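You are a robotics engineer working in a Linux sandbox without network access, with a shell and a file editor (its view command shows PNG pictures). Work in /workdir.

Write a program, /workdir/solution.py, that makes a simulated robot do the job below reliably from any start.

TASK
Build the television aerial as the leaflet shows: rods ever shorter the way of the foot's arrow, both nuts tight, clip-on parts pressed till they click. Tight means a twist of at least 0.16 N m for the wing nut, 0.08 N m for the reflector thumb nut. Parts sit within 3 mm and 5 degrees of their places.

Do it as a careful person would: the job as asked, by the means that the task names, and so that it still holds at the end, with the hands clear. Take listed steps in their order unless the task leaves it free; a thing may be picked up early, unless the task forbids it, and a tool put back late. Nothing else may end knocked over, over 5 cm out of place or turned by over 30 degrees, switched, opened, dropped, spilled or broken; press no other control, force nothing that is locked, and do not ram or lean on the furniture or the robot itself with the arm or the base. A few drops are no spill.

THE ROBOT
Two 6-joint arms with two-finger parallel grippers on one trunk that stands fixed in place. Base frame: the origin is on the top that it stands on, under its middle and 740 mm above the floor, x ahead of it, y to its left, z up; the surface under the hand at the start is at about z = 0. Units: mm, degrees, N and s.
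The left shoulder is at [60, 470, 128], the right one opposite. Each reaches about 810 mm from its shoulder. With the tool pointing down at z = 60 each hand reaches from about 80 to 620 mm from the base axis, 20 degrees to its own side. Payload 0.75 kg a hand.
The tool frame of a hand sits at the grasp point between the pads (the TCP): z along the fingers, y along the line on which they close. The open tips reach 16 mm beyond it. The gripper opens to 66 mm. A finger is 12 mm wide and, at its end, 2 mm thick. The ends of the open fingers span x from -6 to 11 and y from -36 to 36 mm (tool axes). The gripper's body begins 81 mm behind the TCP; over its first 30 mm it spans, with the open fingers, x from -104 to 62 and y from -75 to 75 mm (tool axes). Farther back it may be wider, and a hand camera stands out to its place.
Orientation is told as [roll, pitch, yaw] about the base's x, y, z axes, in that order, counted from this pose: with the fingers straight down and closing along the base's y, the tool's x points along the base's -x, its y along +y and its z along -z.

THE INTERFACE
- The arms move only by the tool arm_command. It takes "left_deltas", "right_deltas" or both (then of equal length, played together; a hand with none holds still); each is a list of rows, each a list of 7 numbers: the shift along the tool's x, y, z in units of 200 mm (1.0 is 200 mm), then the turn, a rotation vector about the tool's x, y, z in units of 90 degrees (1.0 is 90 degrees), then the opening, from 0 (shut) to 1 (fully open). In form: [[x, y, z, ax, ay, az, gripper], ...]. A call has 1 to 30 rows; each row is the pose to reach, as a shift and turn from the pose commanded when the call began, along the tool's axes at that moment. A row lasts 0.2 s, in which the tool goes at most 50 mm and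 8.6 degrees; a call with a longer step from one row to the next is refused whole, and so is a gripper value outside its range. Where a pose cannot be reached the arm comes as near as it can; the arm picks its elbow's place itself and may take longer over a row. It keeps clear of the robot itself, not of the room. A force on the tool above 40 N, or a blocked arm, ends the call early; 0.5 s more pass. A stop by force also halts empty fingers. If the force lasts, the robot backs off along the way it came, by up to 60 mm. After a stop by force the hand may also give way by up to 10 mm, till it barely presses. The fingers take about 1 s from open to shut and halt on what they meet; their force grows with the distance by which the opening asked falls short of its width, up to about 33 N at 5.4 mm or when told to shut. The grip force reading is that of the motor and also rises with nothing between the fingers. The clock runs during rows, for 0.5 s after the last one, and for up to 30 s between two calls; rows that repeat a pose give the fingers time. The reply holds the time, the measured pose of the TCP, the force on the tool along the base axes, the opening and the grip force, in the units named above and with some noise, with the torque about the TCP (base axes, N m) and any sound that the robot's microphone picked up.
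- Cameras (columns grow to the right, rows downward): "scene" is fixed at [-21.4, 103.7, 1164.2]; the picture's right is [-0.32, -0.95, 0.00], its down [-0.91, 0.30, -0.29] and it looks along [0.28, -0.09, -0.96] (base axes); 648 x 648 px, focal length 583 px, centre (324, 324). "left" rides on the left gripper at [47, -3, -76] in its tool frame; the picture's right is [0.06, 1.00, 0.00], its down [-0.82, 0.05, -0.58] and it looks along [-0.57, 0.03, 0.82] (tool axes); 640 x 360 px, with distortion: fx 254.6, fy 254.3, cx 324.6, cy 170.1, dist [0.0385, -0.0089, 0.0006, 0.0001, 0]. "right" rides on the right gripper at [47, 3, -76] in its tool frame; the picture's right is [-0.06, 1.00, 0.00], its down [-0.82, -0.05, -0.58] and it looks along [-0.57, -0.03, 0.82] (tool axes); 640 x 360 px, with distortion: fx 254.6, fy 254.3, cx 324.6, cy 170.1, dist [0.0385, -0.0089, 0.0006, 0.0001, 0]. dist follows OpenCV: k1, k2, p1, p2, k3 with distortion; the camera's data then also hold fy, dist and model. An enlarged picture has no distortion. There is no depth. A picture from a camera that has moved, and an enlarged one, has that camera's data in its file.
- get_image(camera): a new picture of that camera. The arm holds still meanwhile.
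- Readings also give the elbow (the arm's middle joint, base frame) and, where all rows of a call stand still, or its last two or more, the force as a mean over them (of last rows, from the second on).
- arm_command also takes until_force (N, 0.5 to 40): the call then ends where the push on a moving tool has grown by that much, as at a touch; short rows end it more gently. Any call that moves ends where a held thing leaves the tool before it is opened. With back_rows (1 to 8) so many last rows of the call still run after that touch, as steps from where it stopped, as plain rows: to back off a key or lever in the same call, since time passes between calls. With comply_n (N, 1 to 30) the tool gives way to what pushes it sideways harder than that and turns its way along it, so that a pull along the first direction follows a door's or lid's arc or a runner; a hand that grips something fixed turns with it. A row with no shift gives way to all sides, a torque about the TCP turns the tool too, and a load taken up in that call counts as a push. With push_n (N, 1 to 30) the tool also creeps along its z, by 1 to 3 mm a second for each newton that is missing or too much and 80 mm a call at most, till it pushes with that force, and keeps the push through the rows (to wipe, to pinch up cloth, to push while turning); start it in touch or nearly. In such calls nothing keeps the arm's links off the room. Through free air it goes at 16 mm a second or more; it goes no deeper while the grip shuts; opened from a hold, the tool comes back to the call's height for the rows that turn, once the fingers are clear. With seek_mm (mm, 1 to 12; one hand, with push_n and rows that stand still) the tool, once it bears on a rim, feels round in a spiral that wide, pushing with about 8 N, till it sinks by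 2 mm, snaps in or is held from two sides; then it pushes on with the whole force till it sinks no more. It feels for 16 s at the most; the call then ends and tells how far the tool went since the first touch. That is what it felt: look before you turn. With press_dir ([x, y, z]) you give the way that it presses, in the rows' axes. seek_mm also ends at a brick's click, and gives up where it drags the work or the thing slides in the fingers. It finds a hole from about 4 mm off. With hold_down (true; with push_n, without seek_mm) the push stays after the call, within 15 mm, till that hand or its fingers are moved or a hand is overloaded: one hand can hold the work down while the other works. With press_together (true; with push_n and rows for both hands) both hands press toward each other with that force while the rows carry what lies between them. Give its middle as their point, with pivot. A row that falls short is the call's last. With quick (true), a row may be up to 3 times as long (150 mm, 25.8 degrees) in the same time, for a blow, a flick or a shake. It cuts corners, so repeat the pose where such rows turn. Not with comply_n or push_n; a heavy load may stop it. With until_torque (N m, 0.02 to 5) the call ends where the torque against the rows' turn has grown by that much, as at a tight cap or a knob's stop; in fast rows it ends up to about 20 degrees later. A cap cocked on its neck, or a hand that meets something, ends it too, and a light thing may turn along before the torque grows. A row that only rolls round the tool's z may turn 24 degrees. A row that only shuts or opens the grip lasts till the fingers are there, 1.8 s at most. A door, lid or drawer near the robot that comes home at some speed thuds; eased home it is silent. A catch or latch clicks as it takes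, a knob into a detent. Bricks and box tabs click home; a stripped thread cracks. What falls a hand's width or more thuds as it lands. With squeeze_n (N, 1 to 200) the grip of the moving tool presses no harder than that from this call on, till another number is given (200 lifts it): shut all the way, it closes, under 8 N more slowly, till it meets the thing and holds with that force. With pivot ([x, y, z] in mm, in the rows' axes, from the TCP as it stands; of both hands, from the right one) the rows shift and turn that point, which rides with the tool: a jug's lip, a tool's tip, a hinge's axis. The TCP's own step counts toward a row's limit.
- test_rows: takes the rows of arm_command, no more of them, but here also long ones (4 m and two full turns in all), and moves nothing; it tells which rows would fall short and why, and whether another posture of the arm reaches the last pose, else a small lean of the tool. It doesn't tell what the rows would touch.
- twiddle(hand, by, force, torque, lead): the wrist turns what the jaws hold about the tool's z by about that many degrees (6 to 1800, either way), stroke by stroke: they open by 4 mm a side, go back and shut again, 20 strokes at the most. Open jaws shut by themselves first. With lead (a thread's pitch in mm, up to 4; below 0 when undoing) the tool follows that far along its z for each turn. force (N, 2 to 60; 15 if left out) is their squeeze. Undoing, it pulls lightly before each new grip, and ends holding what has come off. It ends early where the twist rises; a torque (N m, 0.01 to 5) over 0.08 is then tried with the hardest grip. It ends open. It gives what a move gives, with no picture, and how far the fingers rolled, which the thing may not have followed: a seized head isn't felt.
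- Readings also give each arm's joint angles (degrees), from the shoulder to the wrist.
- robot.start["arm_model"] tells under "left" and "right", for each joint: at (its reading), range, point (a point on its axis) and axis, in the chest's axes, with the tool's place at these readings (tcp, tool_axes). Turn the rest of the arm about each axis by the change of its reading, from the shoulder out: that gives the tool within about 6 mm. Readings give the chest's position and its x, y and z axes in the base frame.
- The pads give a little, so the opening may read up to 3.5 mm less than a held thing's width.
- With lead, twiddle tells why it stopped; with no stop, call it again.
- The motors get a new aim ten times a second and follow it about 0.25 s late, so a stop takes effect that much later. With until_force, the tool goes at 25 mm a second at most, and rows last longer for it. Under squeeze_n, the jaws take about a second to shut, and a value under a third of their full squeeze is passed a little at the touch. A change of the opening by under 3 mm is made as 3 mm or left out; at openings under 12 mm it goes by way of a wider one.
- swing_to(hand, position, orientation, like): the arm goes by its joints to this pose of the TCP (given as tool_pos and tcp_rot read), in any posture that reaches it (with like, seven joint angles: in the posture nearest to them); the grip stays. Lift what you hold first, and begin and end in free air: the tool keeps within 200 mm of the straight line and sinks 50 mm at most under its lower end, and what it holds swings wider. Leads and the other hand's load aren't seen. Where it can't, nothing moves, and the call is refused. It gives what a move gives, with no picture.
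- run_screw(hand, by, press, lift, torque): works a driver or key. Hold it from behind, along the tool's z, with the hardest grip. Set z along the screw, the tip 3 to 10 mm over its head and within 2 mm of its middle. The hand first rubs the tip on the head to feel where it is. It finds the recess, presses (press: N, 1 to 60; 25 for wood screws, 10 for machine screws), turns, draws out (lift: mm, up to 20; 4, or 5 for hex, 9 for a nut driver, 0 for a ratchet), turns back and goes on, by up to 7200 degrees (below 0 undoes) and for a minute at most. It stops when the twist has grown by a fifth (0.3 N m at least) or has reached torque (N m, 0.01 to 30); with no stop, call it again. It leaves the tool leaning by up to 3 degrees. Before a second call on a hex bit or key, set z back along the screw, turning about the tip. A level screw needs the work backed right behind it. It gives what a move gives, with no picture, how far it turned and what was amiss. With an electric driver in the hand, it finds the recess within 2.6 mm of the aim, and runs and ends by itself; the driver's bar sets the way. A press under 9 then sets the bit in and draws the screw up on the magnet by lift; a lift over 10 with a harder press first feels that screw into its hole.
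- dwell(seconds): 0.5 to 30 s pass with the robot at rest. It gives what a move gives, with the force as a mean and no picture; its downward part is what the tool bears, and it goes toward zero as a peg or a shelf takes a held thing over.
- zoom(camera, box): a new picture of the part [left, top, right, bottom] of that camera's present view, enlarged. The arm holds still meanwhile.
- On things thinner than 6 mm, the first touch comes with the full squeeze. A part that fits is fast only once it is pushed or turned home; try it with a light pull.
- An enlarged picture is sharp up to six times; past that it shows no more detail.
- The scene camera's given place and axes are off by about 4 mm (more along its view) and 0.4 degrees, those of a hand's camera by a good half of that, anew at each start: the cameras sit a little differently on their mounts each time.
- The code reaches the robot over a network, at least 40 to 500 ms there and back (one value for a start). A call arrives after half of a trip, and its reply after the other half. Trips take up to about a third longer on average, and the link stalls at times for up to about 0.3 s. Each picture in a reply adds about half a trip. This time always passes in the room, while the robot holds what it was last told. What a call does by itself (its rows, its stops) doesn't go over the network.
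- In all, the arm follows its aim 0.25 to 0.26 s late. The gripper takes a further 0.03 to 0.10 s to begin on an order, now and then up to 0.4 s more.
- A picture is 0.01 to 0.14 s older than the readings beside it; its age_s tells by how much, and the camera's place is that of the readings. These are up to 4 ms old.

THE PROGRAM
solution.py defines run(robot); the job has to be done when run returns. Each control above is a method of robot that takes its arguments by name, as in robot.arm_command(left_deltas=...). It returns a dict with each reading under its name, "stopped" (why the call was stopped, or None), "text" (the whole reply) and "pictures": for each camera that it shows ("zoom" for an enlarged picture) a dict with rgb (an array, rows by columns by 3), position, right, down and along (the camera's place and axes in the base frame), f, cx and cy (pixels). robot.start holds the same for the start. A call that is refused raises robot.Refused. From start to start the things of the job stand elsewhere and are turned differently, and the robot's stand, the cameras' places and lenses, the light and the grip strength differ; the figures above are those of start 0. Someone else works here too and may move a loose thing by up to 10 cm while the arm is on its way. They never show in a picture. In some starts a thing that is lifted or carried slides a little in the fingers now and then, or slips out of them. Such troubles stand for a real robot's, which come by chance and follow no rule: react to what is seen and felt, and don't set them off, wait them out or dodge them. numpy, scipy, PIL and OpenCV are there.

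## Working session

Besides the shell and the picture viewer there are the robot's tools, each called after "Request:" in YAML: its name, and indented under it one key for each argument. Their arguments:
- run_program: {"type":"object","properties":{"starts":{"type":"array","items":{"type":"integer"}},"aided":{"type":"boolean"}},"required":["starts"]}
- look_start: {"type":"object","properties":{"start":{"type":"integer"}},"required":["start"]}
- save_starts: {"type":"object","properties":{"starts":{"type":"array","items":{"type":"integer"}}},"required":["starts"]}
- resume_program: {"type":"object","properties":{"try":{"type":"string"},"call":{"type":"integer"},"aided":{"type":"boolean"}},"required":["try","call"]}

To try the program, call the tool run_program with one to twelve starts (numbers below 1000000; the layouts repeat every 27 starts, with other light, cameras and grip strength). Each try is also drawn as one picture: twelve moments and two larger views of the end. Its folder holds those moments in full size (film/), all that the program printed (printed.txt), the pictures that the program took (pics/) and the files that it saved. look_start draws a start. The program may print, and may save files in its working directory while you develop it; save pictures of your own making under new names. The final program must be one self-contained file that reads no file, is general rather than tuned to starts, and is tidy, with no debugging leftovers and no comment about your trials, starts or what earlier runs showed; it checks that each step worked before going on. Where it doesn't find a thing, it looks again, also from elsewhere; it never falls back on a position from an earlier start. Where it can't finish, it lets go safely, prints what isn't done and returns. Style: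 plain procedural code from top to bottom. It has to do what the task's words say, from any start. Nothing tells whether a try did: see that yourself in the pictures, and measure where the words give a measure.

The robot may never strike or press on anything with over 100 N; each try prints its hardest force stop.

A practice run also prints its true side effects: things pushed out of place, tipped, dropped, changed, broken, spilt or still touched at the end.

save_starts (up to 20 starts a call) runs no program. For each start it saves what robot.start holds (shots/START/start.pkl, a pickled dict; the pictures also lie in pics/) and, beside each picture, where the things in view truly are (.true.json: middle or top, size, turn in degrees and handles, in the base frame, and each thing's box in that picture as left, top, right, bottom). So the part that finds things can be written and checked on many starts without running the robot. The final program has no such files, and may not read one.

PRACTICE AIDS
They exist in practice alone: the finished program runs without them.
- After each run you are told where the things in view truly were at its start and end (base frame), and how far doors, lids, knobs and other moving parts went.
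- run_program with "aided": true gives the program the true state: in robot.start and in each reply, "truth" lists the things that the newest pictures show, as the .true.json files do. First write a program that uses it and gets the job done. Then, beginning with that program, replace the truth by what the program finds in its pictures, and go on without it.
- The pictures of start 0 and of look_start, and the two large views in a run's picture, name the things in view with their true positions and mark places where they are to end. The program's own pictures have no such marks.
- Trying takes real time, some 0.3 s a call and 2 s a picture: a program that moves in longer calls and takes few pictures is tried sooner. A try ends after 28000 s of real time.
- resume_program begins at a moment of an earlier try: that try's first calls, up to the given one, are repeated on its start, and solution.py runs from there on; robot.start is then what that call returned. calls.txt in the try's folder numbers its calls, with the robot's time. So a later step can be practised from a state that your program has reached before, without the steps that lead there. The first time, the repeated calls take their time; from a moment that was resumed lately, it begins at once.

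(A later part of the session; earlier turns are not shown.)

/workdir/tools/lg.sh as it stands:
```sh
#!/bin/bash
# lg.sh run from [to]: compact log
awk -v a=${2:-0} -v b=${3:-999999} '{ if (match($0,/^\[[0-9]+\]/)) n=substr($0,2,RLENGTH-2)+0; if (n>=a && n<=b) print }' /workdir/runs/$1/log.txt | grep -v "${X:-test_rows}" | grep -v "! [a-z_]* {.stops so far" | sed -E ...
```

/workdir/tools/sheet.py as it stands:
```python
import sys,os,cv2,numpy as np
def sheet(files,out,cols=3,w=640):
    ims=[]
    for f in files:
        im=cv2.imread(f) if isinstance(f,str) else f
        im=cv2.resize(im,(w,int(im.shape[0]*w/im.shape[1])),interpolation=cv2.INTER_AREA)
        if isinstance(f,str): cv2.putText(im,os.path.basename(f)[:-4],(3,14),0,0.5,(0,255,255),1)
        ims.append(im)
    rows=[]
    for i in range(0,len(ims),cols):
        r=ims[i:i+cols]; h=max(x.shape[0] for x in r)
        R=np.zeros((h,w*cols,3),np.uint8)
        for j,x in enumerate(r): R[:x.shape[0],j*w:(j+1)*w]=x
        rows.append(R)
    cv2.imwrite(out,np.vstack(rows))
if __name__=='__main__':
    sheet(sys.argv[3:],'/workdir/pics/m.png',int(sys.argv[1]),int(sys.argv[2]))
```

```bash
cd /workdir && W=230 tools/lg.sh 041_start10 95 150; echo ======; W=230 tools/lg.sh 041_start11 115 260
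```

```text
[95] observe left d[ 1. -0.49 -0.41]/0.2 dipole:0.78x440 lid:0.93x251 mast:0.97x238 
[95] grip [0.87 0.2 2.27] [ 0.01 -0.48 0.93] width 18.9
[101] > lower_into_place left 180 4.0
[105] observe left d[-0.21 1.29 1.26]/0.5 right d[ 0.58 -0.09 -0.01]/0.5 foot:0.84x1679 dipole:0.69x933 lid:0.93x456 boom:0.92x89 mast:0.90x962 balun:0.82x584 cap:0.78x193 reflector:0.90x1000 
[105] grip [1.37 0.2 1.75] [-0.27 0.37 0.32] width 18.9
[106] settle 1 calls, miss [0.25 1.19 0.7 ] 0.3 bias [-0.03 -0.02 0.05 0.11 -0.11 -0.01] F [ 0.7 -0.5 -0.8]
[107] offset mast [ 0.35 0.56 18.45] [0.12 0.24 0.06]
[107] offset mast [ 0.35 0.56 18.45] [0.12 0.24 0.06]
[108] offset mast [ 0.49 0.55 11.34] [0.2 0.2 0.02]
[108] offset mast [ 0.49 0.55 11.34] [0.2 0.2 0.02]
[109] offset mast [0.32 0.58 3.53] [ 0.32 -0.04 -0.09]
[113] observe left d[ 0.02 -0.15 -0.72]/0.1 right d[-0.09 -1.96 -0.86]/0.4 foot:0.83x1887 dipole:0.70x738 lid:0.97x158 boom:0.94x116 mast:0.93x607 balun:0.85x624 cap:0.79x177 reflector:0.87x468 
[113] grip [1.31 0.13 1.83] [-0.06 0.39 0.34] width 18.9
[113] offset mast [0.18 0.06 2.8 ] [ 0.37 0.01 -0.23]
[113] > press left mast
[114] press F [ 7.6 -9.6 11.6] z [371.7 25.3 65.7] w 18.9
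[115] press F [ 9.9 -7.4 17.2] z [371.4 25.3 65.5] w 19.2
[116] press F [11.5 -9.1 21.7] z [370.8 25.1 64.9] w 19.2
[117] press F [ 14.8 -17.1 22.5] z [366.5 24.8 58.8] w 19.8
[118] press F [ 16.5 -17.7 25.7] z [361.5 25. 53.1] w 19.5
[119] ! arm_command {'stopped': 'stopped in row 3 (left hand): the force on the tool passed its limit at 47 N (the readings are from after the stop); the commanded pose is now the measured one', 'stops so far': '1, the hardest at 
[119] < press TROUBLE the left arm was stopped: stopped in row 3 (left hand): the force on the tool passed its limit at 47 N (the readings are from after the stop); the commanded pose is now the measured one
[119] < do_step TROUBLE the left arm was stopped: stopped in row 3 (left hand): the force on the tool passed its limit at 47 N (the readings are from after the stop); the commanded pose is now the measured one
[119] FAILED mast the left arm was stopped: stopped in row 3 (left hand): the force on the tool passed its limit at 47 N (the readings are from after the stop); the commanded pose is now the measured one
[119] checkpoint fail1
[120] > put_down left left w20/32 at [212. 388. 18.] lean 40 up 0.0 out 40 q20
[124] > let_go left 32
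[126] > do_step mast 1
[126] > take_stock
[140] AERIAL moved [1.6 0.3] 0.38
[140] > inspect mast
[147] observe left d[ 0.9 -0.56 1.22]/0.8 dipole:0.95x74 lid:0.96x275 mast:0.53x1413 balun:0.72x247 reflector:0.71x500 moved [-3. -4.97 -3.15]/5.6
[147] recognise mast {'score': 1.07, 'edges': 0.73, 'colour': 0.68, 'shown': 1.0, 'seen': 927.0} off [ 16.5 176.7]
[147] observe left d[ 0.65 -0.29 0.68]/0.4 dipole:0.93x74 lid:0.96x275 mast:0.88x1462 balun:0.74x259 reflector:0.72x500 moved [-0.22 -0.35 -0.31]/0.6
[147] < inspect True
[148] > plan mast True
[150] < plan leg(left w20/32 at [202. 374. 20.] lean 33 up -0.0 out 40 q20 -> left w20/32 at [370. 25. 22.] lean 60 up 1.0 out 1 q37 last True)
[150] > pick_up mast left w20/32 at [202. 374. 20.] lean 33 up -0.0 out 40 q20
======
[117] > lower_into_place right -180 4.0
[121] observe left d[ 0.24 -0.77 -0.25]/0.2 right d[-1.42 3.13 -2.26]/0.8 foot:0.85x1860 boom:0.95x244 red:0.62x632 orange:0.88x1095 yellow:0.77x929 green:0.69x904 blue:0.70x514 white:0.74x440 balun:1.00x30 mast:0.48x987 clamp:0.8
[121] grip [ 0.14 -1.61 -0.04] [ 5.71 -1.42 4.6 ] width 19.1
[125] observe left d[ 0.79 -0.28 0.5 ]/0.1 right d[-0.6 -0.37 0.86]/0.1 foot:0.87x1857 boom:0.94x260 red:0.62x637 orange:0.84x1095 yellow:0.86x595 green:0.78x917 blue:0.62x866 white:0.86x454 balun:1.00x24 mast:0.89x984 clamp:0.83x
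[125] grip [ 0.67 -0.34 -0.26] [1.22 0.93 1.02] width 19.1
[129] observe left d[-0.19 0.2 0.29]/0.1 right d[-0.15 0.19 0.04]/0.0 foot:0.87x1858 boom:0.93x268 red:0.74x650 orange:0.86x1095 yellow:0.81x583 green:0.67x883 blue:0.78x862 white:0.92x450 balun:1.00x47 mast:0.90x983 clamp:0.83x15
[129] grip [ 0.73 -0.3 -0.31] [1.05 0.92 0.9 ] width 19.1
[130] settle 1 calls, miss [-0.33 0.23 -0.27] 0.2 bias [-0.02 -0.03 0.05 0.02 -0.11 0.03] F [-0.4 1. -0.2]
[131] offset mast [-0.04 0.2 18.4 ] [ 0.13 -0.05 -0.26]
[131] offset mast [-0.04 0.2 18.4 ] [ 0.13 -0.05 -0.26]
[132] offset mast [-0.15 0.33 10.82] [ 0.28 -0.38 -0.25]
[132] offset mast [-0.15 0.33 10.82] [ 0.28 -0.38 -0.25]
[133] offset mast [-0.2 0.3 3.39] [ 0.31 -0.14 -0.22]
[137] observe left d[-0.2 1.39 -1.85]/0.3 right d[ 0.18 -0.26 -0.11]/0.2 foot:0.83x1853 boom:0.90x166 red:0.69x405 orange:0.83x910 yellow:0.82x496 green:0.70x753 blue:0.70x686 white:0.79x450 balun:0.82x222 mast:0.91x585 clamp:0.80
[137] grip [ 1.01 -0.12 -0.38] [0.33 0.82 0.46] width 19.1
[137] offset mast [0.01 0.04 3.08] [ 0.29 -0.17 0.42]
[137] > press right mast
[138] press F [ 7.3 4.4 10. ] z [ 383.3 -178.8 64.4] w 19.1
[139] press F [10. 6.9 15.6] z [ 383.1 -178.8 64. ] w 19.1
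[140] press F [16.2 10.3 20.6] z [ 382.7 -178.7 63.1] w 19.1
[141] press F [19. 12.9 24.8] z [ 380.5 -178.5 60.9] w 19.5
[142] press F [17.1 14.6 20.2] z [ 373.6 -178. 53.8] w 19.9
[143] press F [21.6 18. 25.6] z [ 372.3 -178.2 52.6] w 19.5
[144] ! arm_command {'stopped': 'stopped in row 2 (right hand): the force on the tool passed its limit at 46 N (the readings are from after the stop); the commanded pose is now the measured one', 'stops so far': '1, the hardest at
[144] < press TROUBLE the right arm was stopped: stopped in row 2 (right hand): the force on the tool passed its limit at 46 N (the readings are from after the stop); the commanded pose is now the measured one
[144] < do_step TROUBLE the right arm was stopped: stopped in row 2 (right hand): the force on the tool passed its limit at 46 N (the readings are from after the stop); the commanded pose is now the measured one
[144] FAILED mast the right arm was stopped: stopped in row 2 (right hand): the force on the tool passed its limit at 46 N (the readings are from after the stop); the commanded pose is now the measured one
[144] checkpoint fail1
[145] > put_down right right w20/32 at [200. -8. 16.] lean 38 up 0.0 out 40 q29
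[152] > let_go right 32
[154] > do_step mast 1
[154] > take_stock
[162] AERIAL moved [1.9 0.1] 0.50
[162] > inspect mast
[169] observe right d[-2.33 -0.07 2.1 ]/0.4 foot:0.93x585 dipole:0.88x512 reflector:0.99x70 lid:0.96x1377 boom:1.00x285 balun:0.86x500 cap:0.96x27 mast:0.52x1500 moved [ 4.35 -0.45 0.35]/5.8
[169] recognise mast {'score': 1.04, 'edges': 0.74, 'colour': 0.61, 'shown': 1.0, 'seen': 967.0} off [ 10. 178.2]
[169] observe right d[ 0.1 0.13 -0.89]/0.1 foot:0.93x585 dipole:0.88x512 reflector:0.97x68 lid:0.96x1377 boom:1.00x284 balun:0.86x500 cap:0.96x28 mast:0.87x1366 moved [ 0.59 0.21 -0.57]/0.5
[169] < inspect True
[170] > plan mast True
[170] < plan leg(right w20/32 at [208. -15. 18.] lean 39 up 0.0 out 40 q33 -> right w20/32 at [ 380. -179. 22.] lean 50 up 1.0 out 1 q36 last True)
[170] > pick_up mast right w20/32 at [208. -15. 18.] lean 39 up 0.0 out 40 q33
[175] observe right d[-0.57 -0.12 -1.7 ]/0.2 foot:0.93x90 dipole:0.83x118 lid:1.00x237 boom:0.98x855 mast:0.86x1500 moved [-0.61 0.61 -0.12]/1.1
[177] settle 1 calls, miss [ 0.62 -0.04 -0.18] 0.4 bias [-0.01 -0.04 0.07 -0.04 -0.1 -0.02] F [-0.7 -0.3 -0.8]
[178] settle 1 calls, miss [0.26 0.88 0.45] 0.2 bias [-0.01 -0.04 0.07 -0.04 -0.1 -0.02] F [-0.2 -1.9 -0.8]
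[182] observe right d[0.27 0.41 0.41]/0.3 dipole:0.88x85 lid:0.99x435 boom:0.96x674 mast:0.84x732 
[182] grip [-0.64 -0.13 -0.28] [-0.22 -0.48 -0.18] width 19.1
[188] > lower_into_place right -180 4.0
[192] observe left d[ 0.24 -0.47 -0.19]/0.3 right d[-1.54 3.34 0.49]/0.8 foot:0.85x1498 boom:0.79x106 red:0.88x550 orange:0.86x905 yellow:0.69x458 green:0.77x764 blue:0.80x636 white:0.80x981 balun:0.83x117 mast:0.87x1124 clamp:0.7
[192] grip [-0.53 0.02 -0.74] [-0.35 -0.45 -0.03] width 19.1
[193] settle 1 calls, miss [-0.67 0.93 -0.41] 0.3 bias [-0.02 -0.06 0.11 -0.01 -0.16 -0. ] F [-0.7 0.5 -2. ]
[194] offset mast [-0.5 -0.11 19.48] [ 0. -0.34 -0.55]
[194] offset mast [-0.5 -0.11 19.48] [ 0. -0.34 -0.55]
[195] offset mast [ 0.06 -0.36 12.87] [ 0.16 -0.34 -0.42]
[195] offset mast [ 0.06 -0.36 12.87] [ 0.16 -0.34 -0.42]
[196] offset mast [-0.41 -0.38 7.24] [-0.22 -0.12 -0.19]
[196] offset mast [-0.41 -0.38 7.24] [-0.22 -0.12 -0.19]
[197] offset mast [ 0.18 -0.78 1.66] [ 0.06 -0.25 -0.32]
[201] observe left d[-0.7 -0.81 -0.5 ]/0.2 right d[-0.6 -0.99 -0.65]/0.4 foot:0.81x1188 boom:0.86x132 red:0.90x399 orange:0.81x895 yellow:0.76x460 green:0.74x709 blue:0.74x449 white:0.90x30 balun:0.90x63 mast:0.88x1156 clamp:0.91x
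[201] grip [-0.7 -0.2 -0.79] [ 0.08 -0.64 -0.04] width 19.1
[201] offset mast [ 0.53 -0.15 0.93] [ 0.27 -0.91 -0.27]
[201] > press right mast
[202] press F [ 6.4 4.4 13.1] z [ 383.2 -179.1 63.2] w 19.1
[203] press F [10.1 5.6 17.2] z [ 383. -178.8 62.8] w 19.1
[204] press F [14.3 8.4 23.6] z [ 382.5 -178.6 62.1] w 19.1
[205] press F [19.2 11.9 24.5] z [ 379.4 -178.8 58.7] w 19.5
[206] press F [17.9 13.9 25.3] z [ 374.2 -178.4 52.8] w 19.9
[207] ! arm_command {'stopped': 'stopped in row 3 (right hand): the force on the tool passed its limit at 46 N (the readings are from after the stop); the commanded pose is now the measured one', 'stops so far': '2, the hardest at
[207] < press TROUBLE the right arm was stopped: stopped in row 3 (right hand): the force on the tool passed its limit at 46 N (the readings are from after the stop); the commanded pose is now the measured one
[207] < do_step TROUBLE the right arm was stopped: stopped in row 3 (right hand): the force on the tool passed its limit at 46 N (the readings are from after the stop); the commanded pose is now the measured one
[207] FAILED mast the right arm was stopped: stopped in row 3 (right hand): the force on the tool passed its limit at 46 N (the readings are from after the stop); the commanded pose is now the measured one
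[207] checkpoint fail2
[208] > put_down right right w20/32 at [207. -14. 17.] lean 39 up 0.0 out 40 q34
[215] > let_go right 32
[217] > do_step mast 2
[217] > take_stock
[226] AERIAL moved [1.8 0. ] 0.52
[226] > inspect mast
[233] observe right d[ 0.69 -0.67 1.15]/0.3 foot:0.99x600 dipole:0.74x260 reflector:0.92x38 lid:0.99x894 boom:0.95x625 balun:0.88x450 mast:0.58x1430 moved [ 1.43 3.79 -3.18]/2.4
[233] recognise mast {'score': 0.99, 'edges': 0.59, 'colour': 0.81, 'shown': 1.0, 'seen': 1197.0} off [ 11.2 179.2]
[233] observe right d[-0.06 0.16 -0.25]/0.0 foot:0.99x600 dipole:0.74x259 reflector:0.95x38 lid:0.99x891 boom:0.96x623 balun:0.89x450 mast:0.81x1500 moved [ 0.02 0.64 -0.78]/0.6
[233] < inspect True
[234] > plan mast True
[234] < plan leg(right w20/32 at [214. -22. 17.] lean 29 up 0.0 out 40 q34 -> right w20/32 at [ 381. -178. 22.] lean 60 up 1.0 out 1 q28 last True)
[234] > pick_up mast right w20/32 at [214. -22. 17.] lean 29 up 0.0 out 40 q34
[240] observe right d[-0.71 1.52 -0.28]/0.8 foot:0.89x313 boom:0.97x509 mast:0.92x1500 moved [-0.04 -0.27 -0.19]/2.3
[242] settle 1 calls, miss [0.24 0.18 0.15] 0.2 bias [-0.02 -0.03 0.08 -0.07 -0.1 -0.04] F [ 0.4 1. -0.4]
[243] settle 1 calls, miss [ 0.54 -0.88 -0.61] 0.2 bias [-0.02 -0.03 0.08 -0.07 -0.1 -0.04] F [-1.3 -0.9 -1.2]
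[247] observe right d[-0.64 0.19 -0.14]/0.5 foot:0.90x77 lid:1.00x33 boom:0.98x401 mast:0.94x218 
[247] grip [-1.19 -0.09 1.17] [ 0.56 -1.46 0.47] width 19.1
[253] > lower_into_place right -180 4.0
[257] observe left d[-1.33 -1.97 -0.25]/0.6 right d[-4.14 1.03 -1.34]/0.4 foot:0.84x878 boom:0.92x155 red:0.67x492 orange:0.83x993 yellow:0.64x954 green:0.70x904 blue:0.73x722 white:0.64x930 mast:0.59x910 clamp:0.79x356 wing nut:0
[257] grip [ 0.51 -1.1 -0.36] [ 4.98 -0.07 2.5 ] width 19.1
```

```bash
cd /workdir && W=200 tools/lg.sh 041_start11 257 300 | grep -v offset | head -30; echo ======; W=230 tools/lg.sh 041_start10 470 600 | grep -v "offset\|settle"
```

```text
[257] observe left d[-1.33 -1.97 -0.25]/0.6 right d[-4.14 1.03 -1.34]/0.4 foot:0.84x878 boom:0.92x155 red:0.67x492 orange:0.83x993 yellow:0.64x954 green:0.70x904 blue:0.73x722 white:0.64x930 mast:0.59
[257] grip [ 0.51 -1.1 -0.36] [ 4.98 -0.07 2.5 ] width 19.1
[261] observe left d[0.11 0.7 0.28]/0.1 right d[-1.66 -0.77 0.69]/0.1 foot:0.84x871 boom:0.91x184 red:0.70x634 orange:0.77x1020 yellow:0.61x978 green:0.65x928 blue:0.70x704 white:0.76x738 mast:0.81x10
[261] grip [ 0.51 -2. -0.42] [7.88 1.67 4.45] width 19.1
[265] observe left d[-0.09 0.43 0.39]/0.0 right d[-0.29 0.3 0.13]/0.0 foot:0.85x1000 boom:0.93x191 red:0.70x589 orange:0.76x1023 yellow:0.69x973 green:0.64x916 blue:0.80x636 white:0.76x736 mast:0.81x1
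[265] grip [ 0.4 -2.03 -0.29] [7.86 1.7 4.51] width 19.1
[267] settle 2 calls, miss [ 0.32 0.07 -0.18] 0.2 bias [-0.02 -0.02 0.1 0.01 -0.12 -0.05] F [ 0.3 -0.9 -1.5]
[272] observe left d[ 1.13 0.45 -0.93]/0.2 right d[ 2.71 0.38 -0.34]/0.7 foot:0.81x901 boom:0.93x164 red:0.76x463 orange:0.80x858 yellow:0.71x592 green:0.63x738 blue:0.78x646 white:0.84x1000 balun:0.7
[272] grip [ 0.5 -0.3 -0.41] [1.47 2.37 0.25] width 19.1
[278] observe left d[-0.23 -0.22 -0.07]/0.1 right d[-0.05 0.64 -0.15]/0.1 foot:0.79x918 boom:0.92x162 red:0.87x390 orange:0.87x856 yellow:0.69x585 green:0.65x760 blue:0.68x575 white:0.81x1000 mast:0.9
[278] grip [ 0.48 -0.18 -0.44] [ 0.83 2.74 -0.16] width 19.1
[287] observe left d[ 1.3 1.62 -0.37]/0.6 right d[ 1.58 1.48 -1.16]/0.9 foot:0.87x1812 boom:0.93x167 red:0.90x459 orange:0.84x929 yellow:0.76x533 green:0.75x811 blue:0.77x513 white:0.79x1000 balun:0.8
[287] grip [ 0.66 -0.18 -0.52] [ 0.55 3.96 -0.5 ] width 19.1
[287] > press right mast
[288] press F [ 3.1 1.5 15. ] z [ 383.8 -179. 79.2] w 19.1
[289] press F [ 6.4 5.2 21.5] z [ 383.3 -179. 78.7] w 19.1
[290] ! arm_command {'heard': 'snap', 'stops so far': '2, the hardest at 46 N'}
[290] press F [13.2 7.8 26. ] z [ 382.7 -178.5 76.8] w 19.1
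[291] press F [-1.7 0. -0.4] z [ 383.2 -178.4 77.5] w 19.1
[291] > let_go right 32
[297] observe left d[-0.22 0.24 0.03]/0.1 right d[ 0.06 -0.03 -0.43]/0.2 foot:0.86x1777 boom:0.93x162 red:0.75x488 orange:0.85x1049 yellow:0.71x629 green:0.71x828 blue:0.72x519 white:0.79x1000 balun:0
[297] observe left d[ 0.01 -0.21 0.1 ]/0.1 right d[-0.03 -0.09 -0.01]/0.0 foot:0.87x1777 boom:0.93x161 red:0.66x509 orange:0.86x1048 yellow:0.78x404 green:0.79x822 blue:0.80x847 white:0.79x1000 balun:
[297] SEAT mast False [ 0.06 0.05 -0.36] [-0.17 -0.02 -0.23] 0.90
[297] checkpoint mast
[297] > do_step boom 0
[298] > inspect boom
======
[475] observe left d[-1.85 0.87 0.73]/0.4 right d[-0.93 0.31 0.53]/0.2 foot:0.80x1117 dipole:0.83x718 lid:0.96x618 boom:0.90x1414 mast:0.65x1069 balun:0.77x645 wing nut:0.83x1030 cap:0.78x92 reflector:0.88x992 clamp:0.84x1002 move
[475] observe left d[-0.05 0.03 -0.02]/0.0 right d[-0.1 -0.03 0.01]/0.0 foot:0.79x1117 dipole:0.83x717 lid:0.96x618 boom:0.90x1414 mast:0.66x1069 balun:0.76x644 wing nut:0.83x1030 cap:0.78x92 reflector:0.89x992 clamp:0.84x1002 mov
[475] SEAT wing nut False [-0.47 0.17 5.09] [ -0.26 0.5 -63.91] 0.83
[475] > turn_nut wing nut 3600 180 45 200 0.36
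[475] > reach_part wing nut 180
[488] observe left d[ 0.04 -0.12 -0.03]/0.2 right d[ 0.23 -0.36 -0.47]/0.1 foot:0.82x981 dipole:0.83x945 lid:0.97x872 boom:0.91x1682 mast:0.76x916 orange:0.98x58 balun:0.77x777 wing nut:0.86x992 cap:0.84x192 reflector:0.88x837 cla
[490] < reach_part left
[532] twist 0.06 0.05 0.07 0.01 0.05 0.09 0.04 0.07 0.07 0.07 0.06 0.04 0.03 0.04 0.06 0.05 0.02 0.03 0.08 0.04 pad [368.7 22.6 139.4] 12.0
[560] twist 0.03 0.04 0.05 0.02 0.04 0.04 0.06 0.04 0.04 -0.00 -0.01 0.03 pad [368.1 23.7 136.7]
[560] > let_go left 46
[562] < turn_nut 0.04
[566] observe left d[-0.31 0.46 -0.25]/0.1 right d[ 0.05 0.39 -0.22]/0.1 foot:0.77x1155 dipole:0.77x1035 lid:0.95x904 boom:0.90x1766 mast:0.81x814 orange:0.98x189 balun:0.71x724 wing nut:0.66x1112 cap:0.84x188 reflector:0.88x834 c
[566] observe left d[ 0.08 -0.21 -0.04]/0.0 right d[-0.05 0. -0.1 ]/0.0 foot:0.77x1158 dipole:0.77x1036 lid:0.96x881 boom:0.89x1769 mast:0.80x814 orange:0.98x189 balun:0.72x724 wing nut:0.86x1142 cap:0.84x182 reflector:0.89x836 cl
[566] SEAT wing nut False [-0.4 0.01 1.92] [ 0.15 -0. -52.88] 0.86
[566] < do_step TROUBLE the wing nut is not tight
[566] FAILED wing nut the wing nut is not tight
[566] checkpoint fail2
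[566] > do_step wing nut 1
[566] > take_stock
[579] AERIAL moved [1.3 0.2] 0.40
[579] > turn_nut wing nut 3600 180 45 200 0.36
[579] > reach_part wing nut 180
[589] observe left d[-0.65 1.17 -0.31]/0.4 right d[ 2.04 0.05 -1.37]/0.2 foot:0.70x1101 dipole:0.96x245 lid:0.97x96 boom:0.93x1150 mast:0.82x855 balun:0.73x1000 wing nut:0.85x1068 reflector:0.60x425 clamp:0.85x1028 
[590] < reach_part left
```

```bash
cd /workdir && W=230 tools/lg.sh 041_start10 640 790 | grep -v "offset\|settle"
```

```text
[641] < turn_nut 0.49
[645] observe left d[ 0.55 -1.62 0.45]/0.5 right d[-0.07 -0.37 1. ]/0.2 foot:0.79x1261 dipole:0.94x214 lid:0.99x80 boom:0.87x1381 mast:0.71x970 red:0.99x295 orange:1.00x290 yellow:0.97x215 green:0.99x247 blue:1.00x191 white:1.00x2
[645] observe left d[ 0.04 -0.08 0.04]/0.0 right d[ 0.11 -0.17 0.09]/0.0 foot:0.79x1261 dipole:0.94x215 lid:0.99x80 boom:0.87x1387 mast:0.75x909 red:0.99x294 orange:1.00x290 yellow:0.97x215 green:0.99x247 blue:1.00x191 white:1.00x
[645] SEAT wing nut False [-0.3 0.03 -0.05] [ 0.02 0.04 64.13] 0.87
[645] checkpoint wing nut
[645] > do_step reflector 0
[647] > inspect reflector
[655] observe left d[ 0.04 -0.03 0.53]/0.1 dipole:1.00x68 reflector:0.64x2000 moved [ 0.26 -1.05 1.69]/0.4
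[655] recognise reflector {'score': 0.98, 'edges': 0.6, 'colour': 0.76, 'shown': 0.83, 'seen': 1315.0} off [1.1 0.6]
[655] observe left d[-0.01 -0.01 0.05]/0.0 dipole:1.00x68 reflector:0.64x2000 moved [ 0.6 -0.91 1.04]/0.6
[655] < inspect True
[655] > plan reflector True
[655] < plan leg(left w12/24 at [311. 511. 21.] lean 0 up 1.0 out 40 q34 -> left w12/24 at [370. 193. 134.] lean 1 up 1.0 out 1 q35 last True)
[655] > pick_up reflector left w12/24 at [311. 511. 21.] lean 0 up 1.0 out 40 q34
[661] observe left d[ 0.06 0.05 -0.23]/0.1 dipole:0.81x756 lid:0.96x166 reflector:0.81x1810 moved [ 2.36 1.25 -5.24]/1.4
[668] observe left d[-0.11 0.2 0.18]/0.2 dipole:0.81x500 lid:0.88x143 cap:0.84x142 reflector:0.49x687 
[668] grip [-0.12 0.36 -1.83] [ 0.93 -0.38 -0.07] width 11.1
[673] > lower_into_place left 0 4.0
[677] observe left d[-1.1 0.7 -0.17]/0.3 right d[ 0.53 0.36 -0.62]/0.2 foot:0.78x776 dipole:0.84x1000 lid:0.85x672 boom:0.85x1857 mast:0.74x246 balun:0.78x611 wing nut:0.88x33 reflector:0.58x1872 clamp:0.84x124 
[677] grip [ 1.08 0.08 -4.6 ] [0.78 1.13 0.09] width 10.8
[681] observe left d[ 0.44 -0.24 -0.08]/0.0 right d[ 0.55 -0.44 0.29]/0.1 foot:0.76x778 dipole:0.85x1000 lid:0.84x683 boom:0.86x1851 mast:0.71x241 balun:0.76x625 wing nut:0.74x35 reflector:0.60x1750 clamp:0.84x139 
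[681] grip [ 1.15 -0.03 -4.82] [ 0.56 1.08 -0.02] width 10.8
[685] observe left d[-0.12 0.04 0.09]/0.0 right d[-0.04 0.01 0.21]/0.0 foot:0.78x778 dipole:0.85x1000 lid:0.81x673 boom:0.86x1860 mast:0.72x240 balun:0.73x624 wing nut:0.72x36 reflector:0.58x1748 clamp:0.83x139 
[685] grip [ 1.16 0.01 -4.8 ] [ 0.58 1.07 -0.01] width 10.8
[685] < lower_into_place TROUBLE the reflector is not to be made out in the fingers
[685] < do_step TROUBLE the reflector is not to be made out in the fingers
[685] FAILED reflector the reflector is not to be made out in the fingers
[685] checkpoint fail3
[685] > put_down left left w12/24 at [314. 512. 16.] lean 2 up 1.0 out 40 q33
[689] > let_go left 24
[691] > do_step reflector 1
[691] > take_stock
[704] AERIAL moved [2.3 0.7] 0.44
[706] > inspect reflector
[714] observe left d[-0.08 0.68 0.67]/0.1 dipole:0.84x500 reflector:0.88x2000 moved [-0.44 0.33 0.47]/0.3
[714] < inspect True
[715] > plan reflector True
[716] < plan leg(left w22/34 at [320. 497. 41.] lean 57 up 0.1 out 40 q21 -> left w22/34 at [368. 194. 134.] lean 30 up 1.0 out 1 q24 last True)
[716] > pick_up reflector left w22/34 at [320. 497. 41.] lean 57 up 0.1 out 40 q21
[723] observe left d[ 0.91 1.44 -1.52]/0.4 foot:0.77x1008 dipole:0.77x1320 boom:0.74x552 mast:0.90x1684 red:0.87x496 orange:0.63x1712 yellow:1.00x76 green:0.74x488 blue:0.68x624 white:0.72x584 balun:0.51x1336 wing nut:0.83x408 thu
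[730] observe left d[-0.12 -0.44 2.47]/0.3 dipole:0.76x457 boom:0.75x197 balun:0.51x88 wing nut:0.57x282 cap:0.72x254 clamp:0.96x28 reflector:0.91x706 
[730] grip [-0.7 0.2 0.41] [-0.24 -0.29 0.03] width 21.3
[736] > lower_into_place left 0 4.0
[740] observe left d[-1. -1.28 -0.68]/0.4 right d[-0.45 -1.54 -0.59]/0.4 foot:0.79x572 dipole:0.87x821 lid:0.95x149 boom:0.95x1314 balun:0.63x692 cap:0.83x547 reflector:0.87x832 
[740] grip [-0.58 0.06 0.15] [ 0.12 -0.45 0.12] width 21.3
[746] observe left d[-0. 0.58 -0.03]/0.1 right d[ 0.07 0.64 -0.13]/0.1 foot:0.90x454 dipole:0.88x500 lid:0.89x286 boom:0.93x1013 balun:0.64x1000 cap:0.84x651 reflector:0.85x969 
[746] grip [-0.56 0.12 0.12] [-0.04 -0.47 0.07] width 21.3
[746] > let_go left 34
[752] observe left d[0.6 0.3 0.58]/0.3 right d[0.58 0.22 0.68]/0.1 foot:0.76x634 dipole:0.87x500 lid:0.87x433 boom:0.90x1235 mast:0.95x172 balun:0.66x1000 cap:0.84x651 reflector:0.87x1601 moved [ 0.46 -0.39 0.43]/0.4
[752] observe left d[-0.01 0.03 0.02]/0.0 right d[-0. 0.06 0.01]/0.0 foot:0.76x634 dipole:0.87x500 lid:0.87x433 boom:0.89x1235 mast:0.95x172 balun:0.65x1000 cap:0.84x651 reflector:0.87x1603 moved [-0.01 0.01 0.03]/0.0
[752] SEAT reflector False [ 0.33 -0.28 -0.14] [-0.3 0.06 -0.02] 0.87
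[752] checkpoint reflector
[752] > do_step thumb nut 0
[754] > inspect thumb nut
[759] observe right d[-0.2 1.07 -1.19]/0.6 red:0.88x421 yellow:0.45x112 green:0.94x305 thumb nut:0.91x340 moved [ 0.55 0.11 -0.54]/1.1
[759] recognise thumb nut {'score': 1.1, 'edges': 0.78, 'colour': 0.64, 'shown': 1.0, 'seen': 174.0} off [1.2 7.8]
[759] observe right d[0. 0.03 0.08]/0.0 red:0.89x421 yellow:0.51x112 green:0.94x305 thumb nut:0.91x348 moved [-0.08 0.32 0.34]/1.3
[759] < inspect True
[760] > plan thumb nut True
```

View /workdir/runs/041_start10/o0685.jpg

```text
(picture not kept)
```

```bash
cd /workdir && W=210 tools/lg.sh 041_start12 60 460 | grep -v "offset\|settle\|press F" | head -90
```

```text
[72] NOWHERE go_and_look right
[93] checkpoint survey
[93] > do_step mast 0
[94] > inspect mast
[100] observe left d[ 0.03 0.29 -1.21]/0.1 foot:0.89x193 dipole:0.88x471 boom:0.89x724 mast:0.88x1197 clamp:0.60x293 moved [ 0.32 -0.01 -0.23]/0.8
[100] < inspect True
[101] > plan mast True
[102] < plan leg(left w20/32 at [182. 285. 16.] lean 44 up -0.1 out 40 q12 -> left w20/32 at [371. 32. 22.] lean 50 up 1.0 out 1 q37 last True)
[102] > pick_up mast left w20/32 at [182. 285. 16.] lean 44 up -0.1 out 40 q12
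[107] observe left d[ 0.19 -1.9 0.59]/0.9 foot:0.98x178 dipole:0.76x1401 reflector:0.82x1500 lid:0.96x855 boom:0.80x607 balun:0.68x915 cap:0.74x291 mast:0.20x1500 moved [ 4.43 -2.87 -0.06]/5.8
[107] < pick_up TROUBLE the mast does not lie as it did
[107] < do_step TROUBLE the mast does not lie as it did
[107] FAILED mast the mast does not lie as it did
[107] checkpoint fail1
[107] > do_step mast 1
[107] > take_stock
[120] AERIAL moved [2.7 0.3] 0.34
[121] > inspect mast
[127] observe left d[-0.56 -0.1 0.81]/0.5 dipole:0.65x171 boom:0.92x159 mast:0.89x1500 moved [-0.95 0.28 -2.09]/1.2
[127] < inspect True
[159] > plan mast True
[221] < plan leg(left w20/28 at [161. 338. 10.] lean 49 up -0.0 out 40 q18 -> left w20/32 at [140. 202. 11.] lean 50 up 0.0 out 40 q18 last False)
[221] > pick_up mast left w20/28 at [161. 338. 10.] lean 49 up -0.0 out 40 q18
[228] observe left d[ 0.99 -4.05 -0.81]/1.7 mast:0.92x853 clamp:0.33x942 moved [-1.19 -4.25 -1.97]/1.7
[235] < pick_up TROUBLE the fingers do not get to the mast
[235] < do_step TROUBLE the fingers do not get to the mast
[235] FAILED mast the fingers do not get to the mast
[235] checkpoint fail2
[235] > let_go left 31.9
[237] > do_step mast 2
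[237] > take_stock
[249] AERIAL moved [0. 0.] 0.31
[250] > inspect mast
[257] observe left d[-0.42 -0.01 -0.47]/0.5 dipole:0.52x110 boom:0.94x142 mast:0.91x1383 moved [ 2.83 -2.65 0.51]/4.2
[257] < inspect True
[268] > plan mast True
[282] < do_step TROUBLE there is no way to take the mast
[282] FAILED mast there is no way to take the mast
[282] checkpoint fail3
[282] > do_step mast 3
[282] > take_stock
[293] AERIAL moved [0. 0.] 0.32
[293] > inspect mast
[299] observe left d[-1.42 0.12 0.56]/0.9 dipole:0.60x121 boom:0.93x154 mast:0.91x1400 moved [-0.48 -0.51 0.92]/0.4
[299] < inspect True
[309] > plan mast True
[335] < plan leg(left w20/32 at [163. 327. 9.] lean 20 up -0.0 out 40 q14 -> left w20/32 at [140. -7. 11.] lean 20 up 0.0 out 40 q16 last False)
[335] > pick_up mast left w20/32 at [163. 327. 9.] lean 20 up -0.0 out 40 q14
[341] observe left d[ 0.67 -0.09 0.2 ]/0.1 mast:0.96x896 moved [0.58 2.52 0.96]/1.1
[348] observe left d[-0.68 0.07 -0.17]/0.1 mast:0.93x276 
[348] grip [-0.16 0.09 -0.85] [ 0.08 -0.68 -0.11] width 18.9
[348] > put_down left left w20/32 at [140. -7. 11.] lean 20 up 0.0 out 40 q16
[351] > let_go left 32
[353] > inspect mast
[360] observe left d[1.88 0.76 3.2 ]/0.4 foot:0.99x93 boom:0.98x382 mast:0.91x1500 moved [ 0.67 -1.6 -1.4 ]/1.1
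[360] < inspect True
[361] > plan mast True
[362] < plan leg(left w20/32 at [140. -9. 9.] lean 29 up 0.0 out 40 q18 -> left w20/32 at [370. 34. 22.] lean 60 up 1.0 out 1 q36 last True)
[362] > pick_up mast left w20/32 at [140. -9. 9.] lean 29 up 0.0 out 40 q18
[367] observe left d[ 1.8 -0.35 1.16]/0.7 foot:0.91x339 boom:0.88x1400 red:0.67x982 orange:0.78x1000 yellow:0.65x1000 green:0.82x1000 blue:0.80x650 wing nut:0.61x554 thumb nut:0.78x332 white:0.83x862 mast:0.88x
[374] observe left d[ 0.01 -0.29 0.04]/0.4 foot:1.00x30 boom:0.80x400 red:0.80x366 orange:0.95x153 yellow:0.70x500 green:0.81x359 blue:0.57x315 wing nut:0.56x270 white:0.93x85 mast:0.78x873 
[374] grip [0.07 0.11 0.92] [ 0.17 -0.29 0.15] width 18.9
[379] > lower_into_place left 0 4.0
[383] observe left d[1.46 1.06 2.48]/1.4 right d[-0.87 -1.94 -4.22]/0.3 foot:0.69x1556 dipole:0.75x913 reflector:0.81x900 lid:0.99x373 boom:0.90x500 orange:0.73x94 balun:0.84x938 cap:0.86x393 mast:0.56x1185 cla
[383] grip [-1.94 0.3 4.35] [ 0.34 -1.68 0.11] width 18.9
[387] observe left d[0.68 0.66 3.06]/0.5 right d[-1.42 0.06 -0. ]/0.2 foot:0.79x1558 dipole:0.71x933 reflector:0.78x980 lid:0.99x436 boom:0.84x500 orange:0.59x92 balun:0.83x916 cap:0.81x512 mast:0.84x1201 clamp
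[387] grip [0.2 0.11 0.38] [ 0.07 -0.22 0.12] width 18.9
[391] observe left d[-0.19 0.16 0.14]/0.2 right d[-0.12 0.05 0.21]/0.0 foot:0.79x1563 dipole:0.72x943 reflector:0.78x1000 lid:0.99x340 boom:0.91x500 orange:0.86x94 balun:0.85x902 cap:0.80x513 mast:0.84x1220 cla
[391] grip [0.21 0.13 0.35] [-0.06 -0.21 0.13] width 18.9
[403] observe left d[-0.62 -0.04 -0.67]/0.3 right d[-0.64 0.29 -0.49]/0.1 foot:0.78x1641 dipole:0.65x439 reflector:0.92x74 lid:0.98x416 boom:0.87x500 balun:1.00x19 cap:0.81x193 mast:0.86x1120 clamp:0.34x589 
[403] grip [0.12 0.03 0.17] [ 0.21 -0.36 0.08] width 18.9
[403] > press left mast
[404] ! arm_command {'heard': 'snap'}
[405] > let_go left 32
[411] observe left d[-0.18 0.98 0.53]/0.2 right d[-0.53 0.02 0.28]/0.1 foot:0.80x1841 dipole:0.72x764 reflector:0.79x841 lid:0.99x540 boom:0.61x500 balun:0.95x298 cap:0.84x191 mast:0.91x1318 clamp:0.36x625 move
[411] observe left d[-0.58 0.32 -0.02]/0.0 right d[-0.68 0.32 -0. ]/0.0 foot:0.80x1843 dipole:0.72x764 reflector:0.78x838 lid:0.99x540 boom:0.61x500 balun:0.95x298 cap:0.84x192 mast:0.91x1319 clamp:0.16x836 mov
[411] SEAT mast False [-0.12 0.02 0.01] [-0.15 -0. 0.84] 0.91
[411] checkpoint mast
[411] > do_step boom 0
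[411] > inspect boom
[420] observe left d[ 0.83 2.98 -1.02]/0.4 boom:0.97x2307 red:1.00x182 orange:0.99x156 yellow:0.94x160 green:0.97x115 blue:0.96x138 wing nut:0.86x544 thumb nut:0.87x366 white:0.95x87 moved [-0.44 1.59 -0.36]/4.
[420] observe left d[ 0.02 0. -0.09]/0.0 boom:0.97x2307 red:1.00x182 orange:0.99x156 yellow:0.94x160 green:0.97x115 blue:0.96x138 wing nut:0.86x544 thumb nut:0.87x366 white:0.95x87 moved [-0.01 -0.03 -0.1 ]/0.2
[420] < inspect True
[421] > plan boom True
[427] < plan leg(left w15/27 at [208. 25. 21.] lean 2 up 1.0 out 40 q1 -> left w15/27 at [368. 35. 133.] lean 0 up 1.0 out 1 q19 last True)
[427] > pick_up boom left w15/27 at [208. 25. 21.] lean 2 up 1.0 out 40 q1
[434] observe left d[ 1.31 -1.2 1.38]/0.4 foot:0.90x521 dipole:0.87x354 lid:0.88x829 boom:0.96x1999 moved [-0.81 -3.32 0.46]/2.0
[441] observe left d[0.52 0.4 0.27]/0.7 foot:0.96x321 boom:0.97x643 
[441] grip [-1.16 0.05 1.72] [-0.03 -0.37 -0.15] width 14.7
[443] < do_step TROUBLE the left arm has no free way
```

```bash
cd /workdir && W=200 tools/lg.sh 041_start12 441 900 | grep -v "offset\|settle\|press F\|grip \[" | sed -E 's/(foot|dipole|reflector|lid|red|orange|yellow|green|blue|white|balun|cap):[0-9.x]+ //g' | head -120
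```

```text
[441] observe left d[0.52 0.4 0.27]/0.7 boom:0.97x643 
[443] < do_step TROUBLE the left arm has no free way
[443] FAILED boom the left arm has no free way
[443] checkpoint fail4
[443] > put_down left left w15/27 at [208. 22. 22.] lean 1 up 1.0 out 40 q2
[446] > let_go left 27
[448] > do_step boom 1
[448] > take_stock
[459] AERIAL moved [5.3 1.5] 0.43
[459] > inspect boom
[467] observe left d[2.43 1.36 0.29]/0.7 boom:0.95x2265 wing nut:0.84x550 mast:0.77x
[467] observe left d[ 0.03 0.48 -0.31]/0.1 boom:0.95x2261 wing nut:0.85x550 mast:0.7
[467] < inspect True
[468] > plan boom True
[474] < plan leg(left w15/27 at [209. 24. 23.] lean 1 up 1.0 out 40 q37 -> left w15/27 at [369. 34. 133.] lean 0 up 1.0 out 1 q20 last True)
[474] > pick_up boom left w15/27 at [209. 24. 23.] lean 1 up 1.0 out 40 q37
[480] observe left d[ 3.21 -0.53 2.81]/0.4 boom:0.95x2000 wing nut:0.79x524 thumb nut:0.71x110 moved [-0.57 0.99 0.13]/0.9
[487] observe left d[-0.58 -1.07 -3.48]/0.8 boom:0.97x642 wing nut:0.73x168 
[491] > lower_into_place left 0 4.0
[495] observe left d[1.74 1.62 2.75]/0.4 right d[-5.56 0.58 -0.72]/0.6 boom:0.55x1720 green:0
[499] observe left d[1.61 1.04 0.08]/0.8 right d[ 1.25 2.41 -1.76]/0.5 boom:0.61x1603 green:0
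[503] observe left d[-0.93 0.13 1.42]/0.5 right d[0.89 0.15 0.06]/0.2 boom:0.89x1611 green:0.
[510] observe left d[ 0.41 -0.27 0.2 ]/0.7 right d[-3.59 -2.14 0.63]/0.3 boom:0.91x1776 green
[515] observe left d[-0.27 -1.12 0.55]/0.3 right d[ 2.38 2.13 -1.63]/0.3 boom:0.91x1826 green
[515] > let_go left 27
[521] observe left d[-0.48 3.13 -1.16]/0.5 right d[-0.42 -0.74 0.54]/0.1 boom:0.93x1782 green
[521] observe left d[-0.14 0.08 0.56]/0.1 right d[-0.12 -0.04 0.59]/0.1 boom:0.93x1782 green:
[521] SEAT boom False [ 0.03 0.19 -0.13] [ 0.53 0.12 -0.16] 0.93
[521] checkpoint boom
[521] > do_step clamp 0
[521] > inspect clamp
[526] observe left d[ 1.98 1.4 -0.47]/1.1 boom:0.94x442 mast:0.80x203 clamp:0.31x942 moved [-2.27 1.59 -1.08]/6.3
[526] recognise clamp {'score': 0.83, 'edges': 0.44, 'colour': 0.77, 'shown': 1.0, 'seen': 315.0} off [ 8.3 173.6]
[526] < inspect False
[526] > inspect clamp
[530] observe left d[-0.44 0.88 4.72]/1.2 boom:0.94x371 clamp:0.43x630 moved [ 2.25 -0.28 -2.53]/2.3
[530] recognise clamp {'score': 0.8, 'edges': 0.45, 'colour': 0.69, 'shown': 1.0, 'seen': 319.0} off [ 3.4 95. ]
[530] < inspect False
[530] > search clamp
[548] NOWHERE go_and_look right
[565] > inspect clamp
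[573] observe left d[ 3.15 -0.11 1.72]/0.2 mast:0.96x57 clamp:0.38x324 moved [ 1.85 1.66 -6.39]/4.3
[573] recognise clamp {'score': 0.65, 'edges': 0.25, 'colour': 0.79, 'shown': 1.0, 'seen': 401.0} off [11.2 76.2]
[573] < inspect False
[573] > search clamp
[588] NOWHERE go_and_look right
[605] > inspect clamp
[610] observe right d[-3.63 -2.25 -2.12]/0.9 boom:0.90x195 clamp:0.43x700 moved [ 1.96 4.43 -2.95]/4.9
[610] recognise clamp {'score': 0.82, 'edges': 0.46, 'colour': 0.71, 'shown': 1.0, 'seen': 383.0} off [1.8 6.4]
[610] < inspect False
[610] > search clamp
[627] NOWHERE go_and_look right
[648] > inspect clamp
[653] observe left d[ 0.53 0. -0.27]/0.3 clamp:0.61x596 moved [1.32 0.69 1.15]/4.7
[653] recognise clamp {'score': 1.0, 'edges': 0.58, 'colour': 0.84, 'shown': 1.0, 'seen': 299.0} off [1.7 5.2]
[653] observe left d[-0. 0.05 -0.03]/0.0 clamp:0.60x600 moved [0.17 0.49 0.92]/0.2
[653] < inspect True
[654] > plan clamp True
[656] < plan leg(left w30/42 at [ 98. 232. 15.] lean 40 up 0.3 out 40 q32 -> left w30/42 at [200. 0. 16.] lean 30 up 1.0 out 40 q22 last False)
[656] > pick_up clamp left w30/42 at [ 98. 232. 15.] lean 40 up 0.3 out 40 q32
[660] observe left d[ 0.84 -3.28 1.78]/0.7 clamp:0.07x506 moved [ 1.9 -2.76 0.27]/3.2
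[660] < pick_up TROUBLE the clamp does not lie as it did
[660] < do_step TROUBLE the clamp does not lie as it did
[660] FAILED clamp the clamp does not lie as it did
[660] checkpoint fail5
[660] > do_step clamp 1
[660] > take_stock
[673] AERIAL moved [2.1 0.3] 0.32
[673] > inspect clamp
[679] observe left d[ 0.33 -0.04 -0.17]/0.3 clamp:0.60x600 moved [-0.07 0.05 0.41]/0.7
[679] recognise clamp {'score': 0.86, 'edges': 0.44, 'colour': 0.86, 'shown': 1.0, 'seen': 208.0} off [1.5 1.2]
[679] < inspect False
[679] > inspect clamp
[684] observe left d[ 1.6 0.1 -0.24]/0.5 boom:0.96x187 mast:0.97x238 clamp:0.46x640
[684] recognise clamp {'score': 0.81, 'edges': 0.41, 'colour': 0.81, 'shown': 1.0, 'seen': 317.0} off [ 6.5 91.4]
[684] < inspect False
[684] > inspect clamp
[689] observe left d[-0.1 -0.52 0.53]/0.1 boom:0.98x286 mast:0.9
[689] recognise clamp {'score': 0.84, 'edges': 0.48, 'colour': 0.73, 'shown': 1.0, 'seen': 200.0} off [1.1 4.9]
[689] < inspect False
[689] > search clamp
[704] NOWHERE go_and_look right
[721] > inspect clamp
[725] observe left d[ 0.39 -0.09 -0.07]/0.1 clamp:0.21x480 moved [ 0.01 -0.34 3.12]/7.2
[725] recognise clamp {'score': 0.75, 'edges': 0.34, 'colour': 0.8, 'shown': 1.0, 'seen': 318.0} off [ 5.4 90.4]
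[725] < inspect False
[725] > inspect clamp
[730] observe left d[-0.38 0.09 -0.18]/0.1 clamp:0.41x728 moved [0.42 0.01 0.39]/1.4
[730] recognise clamp {'score': 0.8, 'edges': 0.4, 'colour': 0.8, 'shown': 1.0, 'seen': 317.0} off [ 9.4 116.9]
[730] < inspect False
[730] > inspect clamp
[735] observe left d[-0.97 -0.56 0.34]/0.2 clamp:0.36x536 moved [-0.87 -0.61 -0.35]/2.3
[735] recognise clamp {'score': 0.83, 'edges': 0.39, 'colour': 0.89, 'shown': 1.0, 'seen': 317.0} off [ 12. 117.7]
[735] < inspect False
[735] > search clamp
[752] NOWHERE go_and_look right
[773] NOWHERE go_and_look left
[781] > inspect clamp
[785] observe right d[ 0.47 -2.85 0.13]/0.3 thumb nut:0.72x168 clamp:1.00x508 moved [ 3.45 -1.61 2.67]/8.5
[785] recognise clamp {'score': 1.25, 'edges': 0.85, 'colour': 0.79, 'shown': 1.0, 'seen': 254.0} off [4.3 7.4]
[785] observe right d[-0.2 -0.77 0.22]/0.0 thumb nut:0.72x166 clamp:1.00x508 moved [-0.43 -0.99 1.19]/4.0
[785] < inspect True
[786] > plan clamp True
[787] < plan leg(right w22/34 at [ 249. -427. 14.] lean 13 up 0.9 out 40 q21 -> right w22/34 at [372. 33. 133.] lean 20 up 1.0 out 1 q28 last True)
[787] > pick_up clamp right w22/34 at [ 249. -427. 14.] lean 13 up 0.9 out 40 q21
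[791] observe right d[-0.88 1.87 0.25]/0.3 wing nut:0.69x269 clamp:1.00x360 moved [ 0.82 0.89 -0.
[798] observe right d[ 0.04 0.81 -0.57]/0.2 clamp:1.00x236 
[806] > lower_into_place right 0 4.0
[810] observe left d[ 0.61 1.32 -5.62]/2.2 right d[ 0.73 1.08 -2.57]/0.7 boom:0.61x1503 mast:0.71x1099 clamp:0.61x466 
[819] observe left d[-2.08 0.67 0.49]/0.3 right d[0.32 0.62 0.42]/0.6 boom:0.53x1300 mast:0.65x824 clamp:0.73x394 
[819] > let_go right 34
[825] observe left d[ 0.41 0.83 -1.78]/0.5 right d[ 0.16 1.48 -0.77]/0.7 boom:0.54x1384 wing nut:0.79x194 mast:0
[825] observe left d[-1.97 0.01 -0.51]/0.3 right d[-0. 0.33 -0.78]/0.2 boom:0.54x1388 wing nut:0.79x185 mast:0.6
[825] SEAT clamp False [ 0.14 -0.08 -0.42] [-7.85 3.83 0.49] 0.86
[825] > take_stock
[838] AERIAL moved [1.8 0.1] 0.31
[847] observe left d[ 2.41 0.85 -5.51]/2.1 right d[-3.16 3.22 0.82]/0.3 boom:0.66x1649 green:
[847] observe left d[-0.87 -0.09 -1.22]/0.3 right d[-0.39 -0.71 -0.22]/0.1 boom:0.73x1651 gre
[847] SEAT clamp True [-0.07 -0.08 0.19] [-0.41 0.11 0.22] 0.69
[847] checkpoint clamp
```

View /workdir/runs/041_start12/o0653.jpg

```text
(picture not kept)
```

View /workdir/runs/041_start12/o0825.jpg

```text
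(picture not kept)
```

```bash
cd /workdir && cat tools/dev.py | head -60; ls runs/041_start12 | head -30; head -5 runs/041_start12/calls.txt; ls runs/041_start12/pics | head -8; du -sh runs; df -h . | tail -1; ls tools
```

```text
import sys,os,json,pickle,glob,time
sys.path.insert(0,'/workdir/tools')
from sheet import sheet
DIMS=json.load(open('/workdir/dims.json')) if os.path.exists('/workdir/dims.json') else {}
USED={}
def P(name,v):
    v=DIMS.get(name,v); USED[name]=v; return v
for _f in sorted(glob.glob('/workdir/src/*.py')): exec(compile(open(_f).read(),_f,'exec'))
np.set_printoptions(precision=2,suppress=True,linewidth=200)
def draw(view,bodies,others=(),gamma=0.7,most=1500):
    im=(255*(np.clip(view['image'][...,::-1],0,255)/255.)**gamma).astype(np.uint8).copy()
    for b in bodies:
        i,px,n,d=outline(view,b,list(bodies)+list(others),most)
        for u,v in np.round(px).astype(int): im[v,u]=(255,0,255)
    return im
calls.txt
ck_boom.pkl
ck_clamp.pkl
ck_dipole.pkl
ck_end.pkl
ck_fail1.pkl
ck_fail2.pkl
ck_fail3.pkl
ck_fail4.pkl
ck_fail5.pkl
ck_fail6.pkl
ck_fail7.pkl
ck_fail8.pkl
ck_fail9.pkl
ck_mast.pkl
ck_reflector.pkl
ck_survey.pkl
ck_thumb_nut.pkl
ck_wing_nut.pkl
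film
film.png
log.txt
o0100.jpg
o0107.jpg
o0127.jpg
o0228.jpg
o0257.jpg
o0299.jpg
o0341.jpg
o0348.jpg
1 0.9 s swing_to
2 7.6 s arm_command
3 8.5 s swing_to
4 11.6 s arm_command
5 11.8 s zoom
000_left.json
000_left.png
000_right.json
000_right.png
000_scene.json
000_scene.png
006_zoom.json
006_zoom.png
5.0G	runs
/dev/vda        252G  6.5G   75G   8% /
ba.py
build.py
dev.py
drift.py
ed.py
fit005.py
lg.sh
mk.sh
mock.py
ortho.py
replay.py
sheet.py
start1.py
survey.py
t_.py
```

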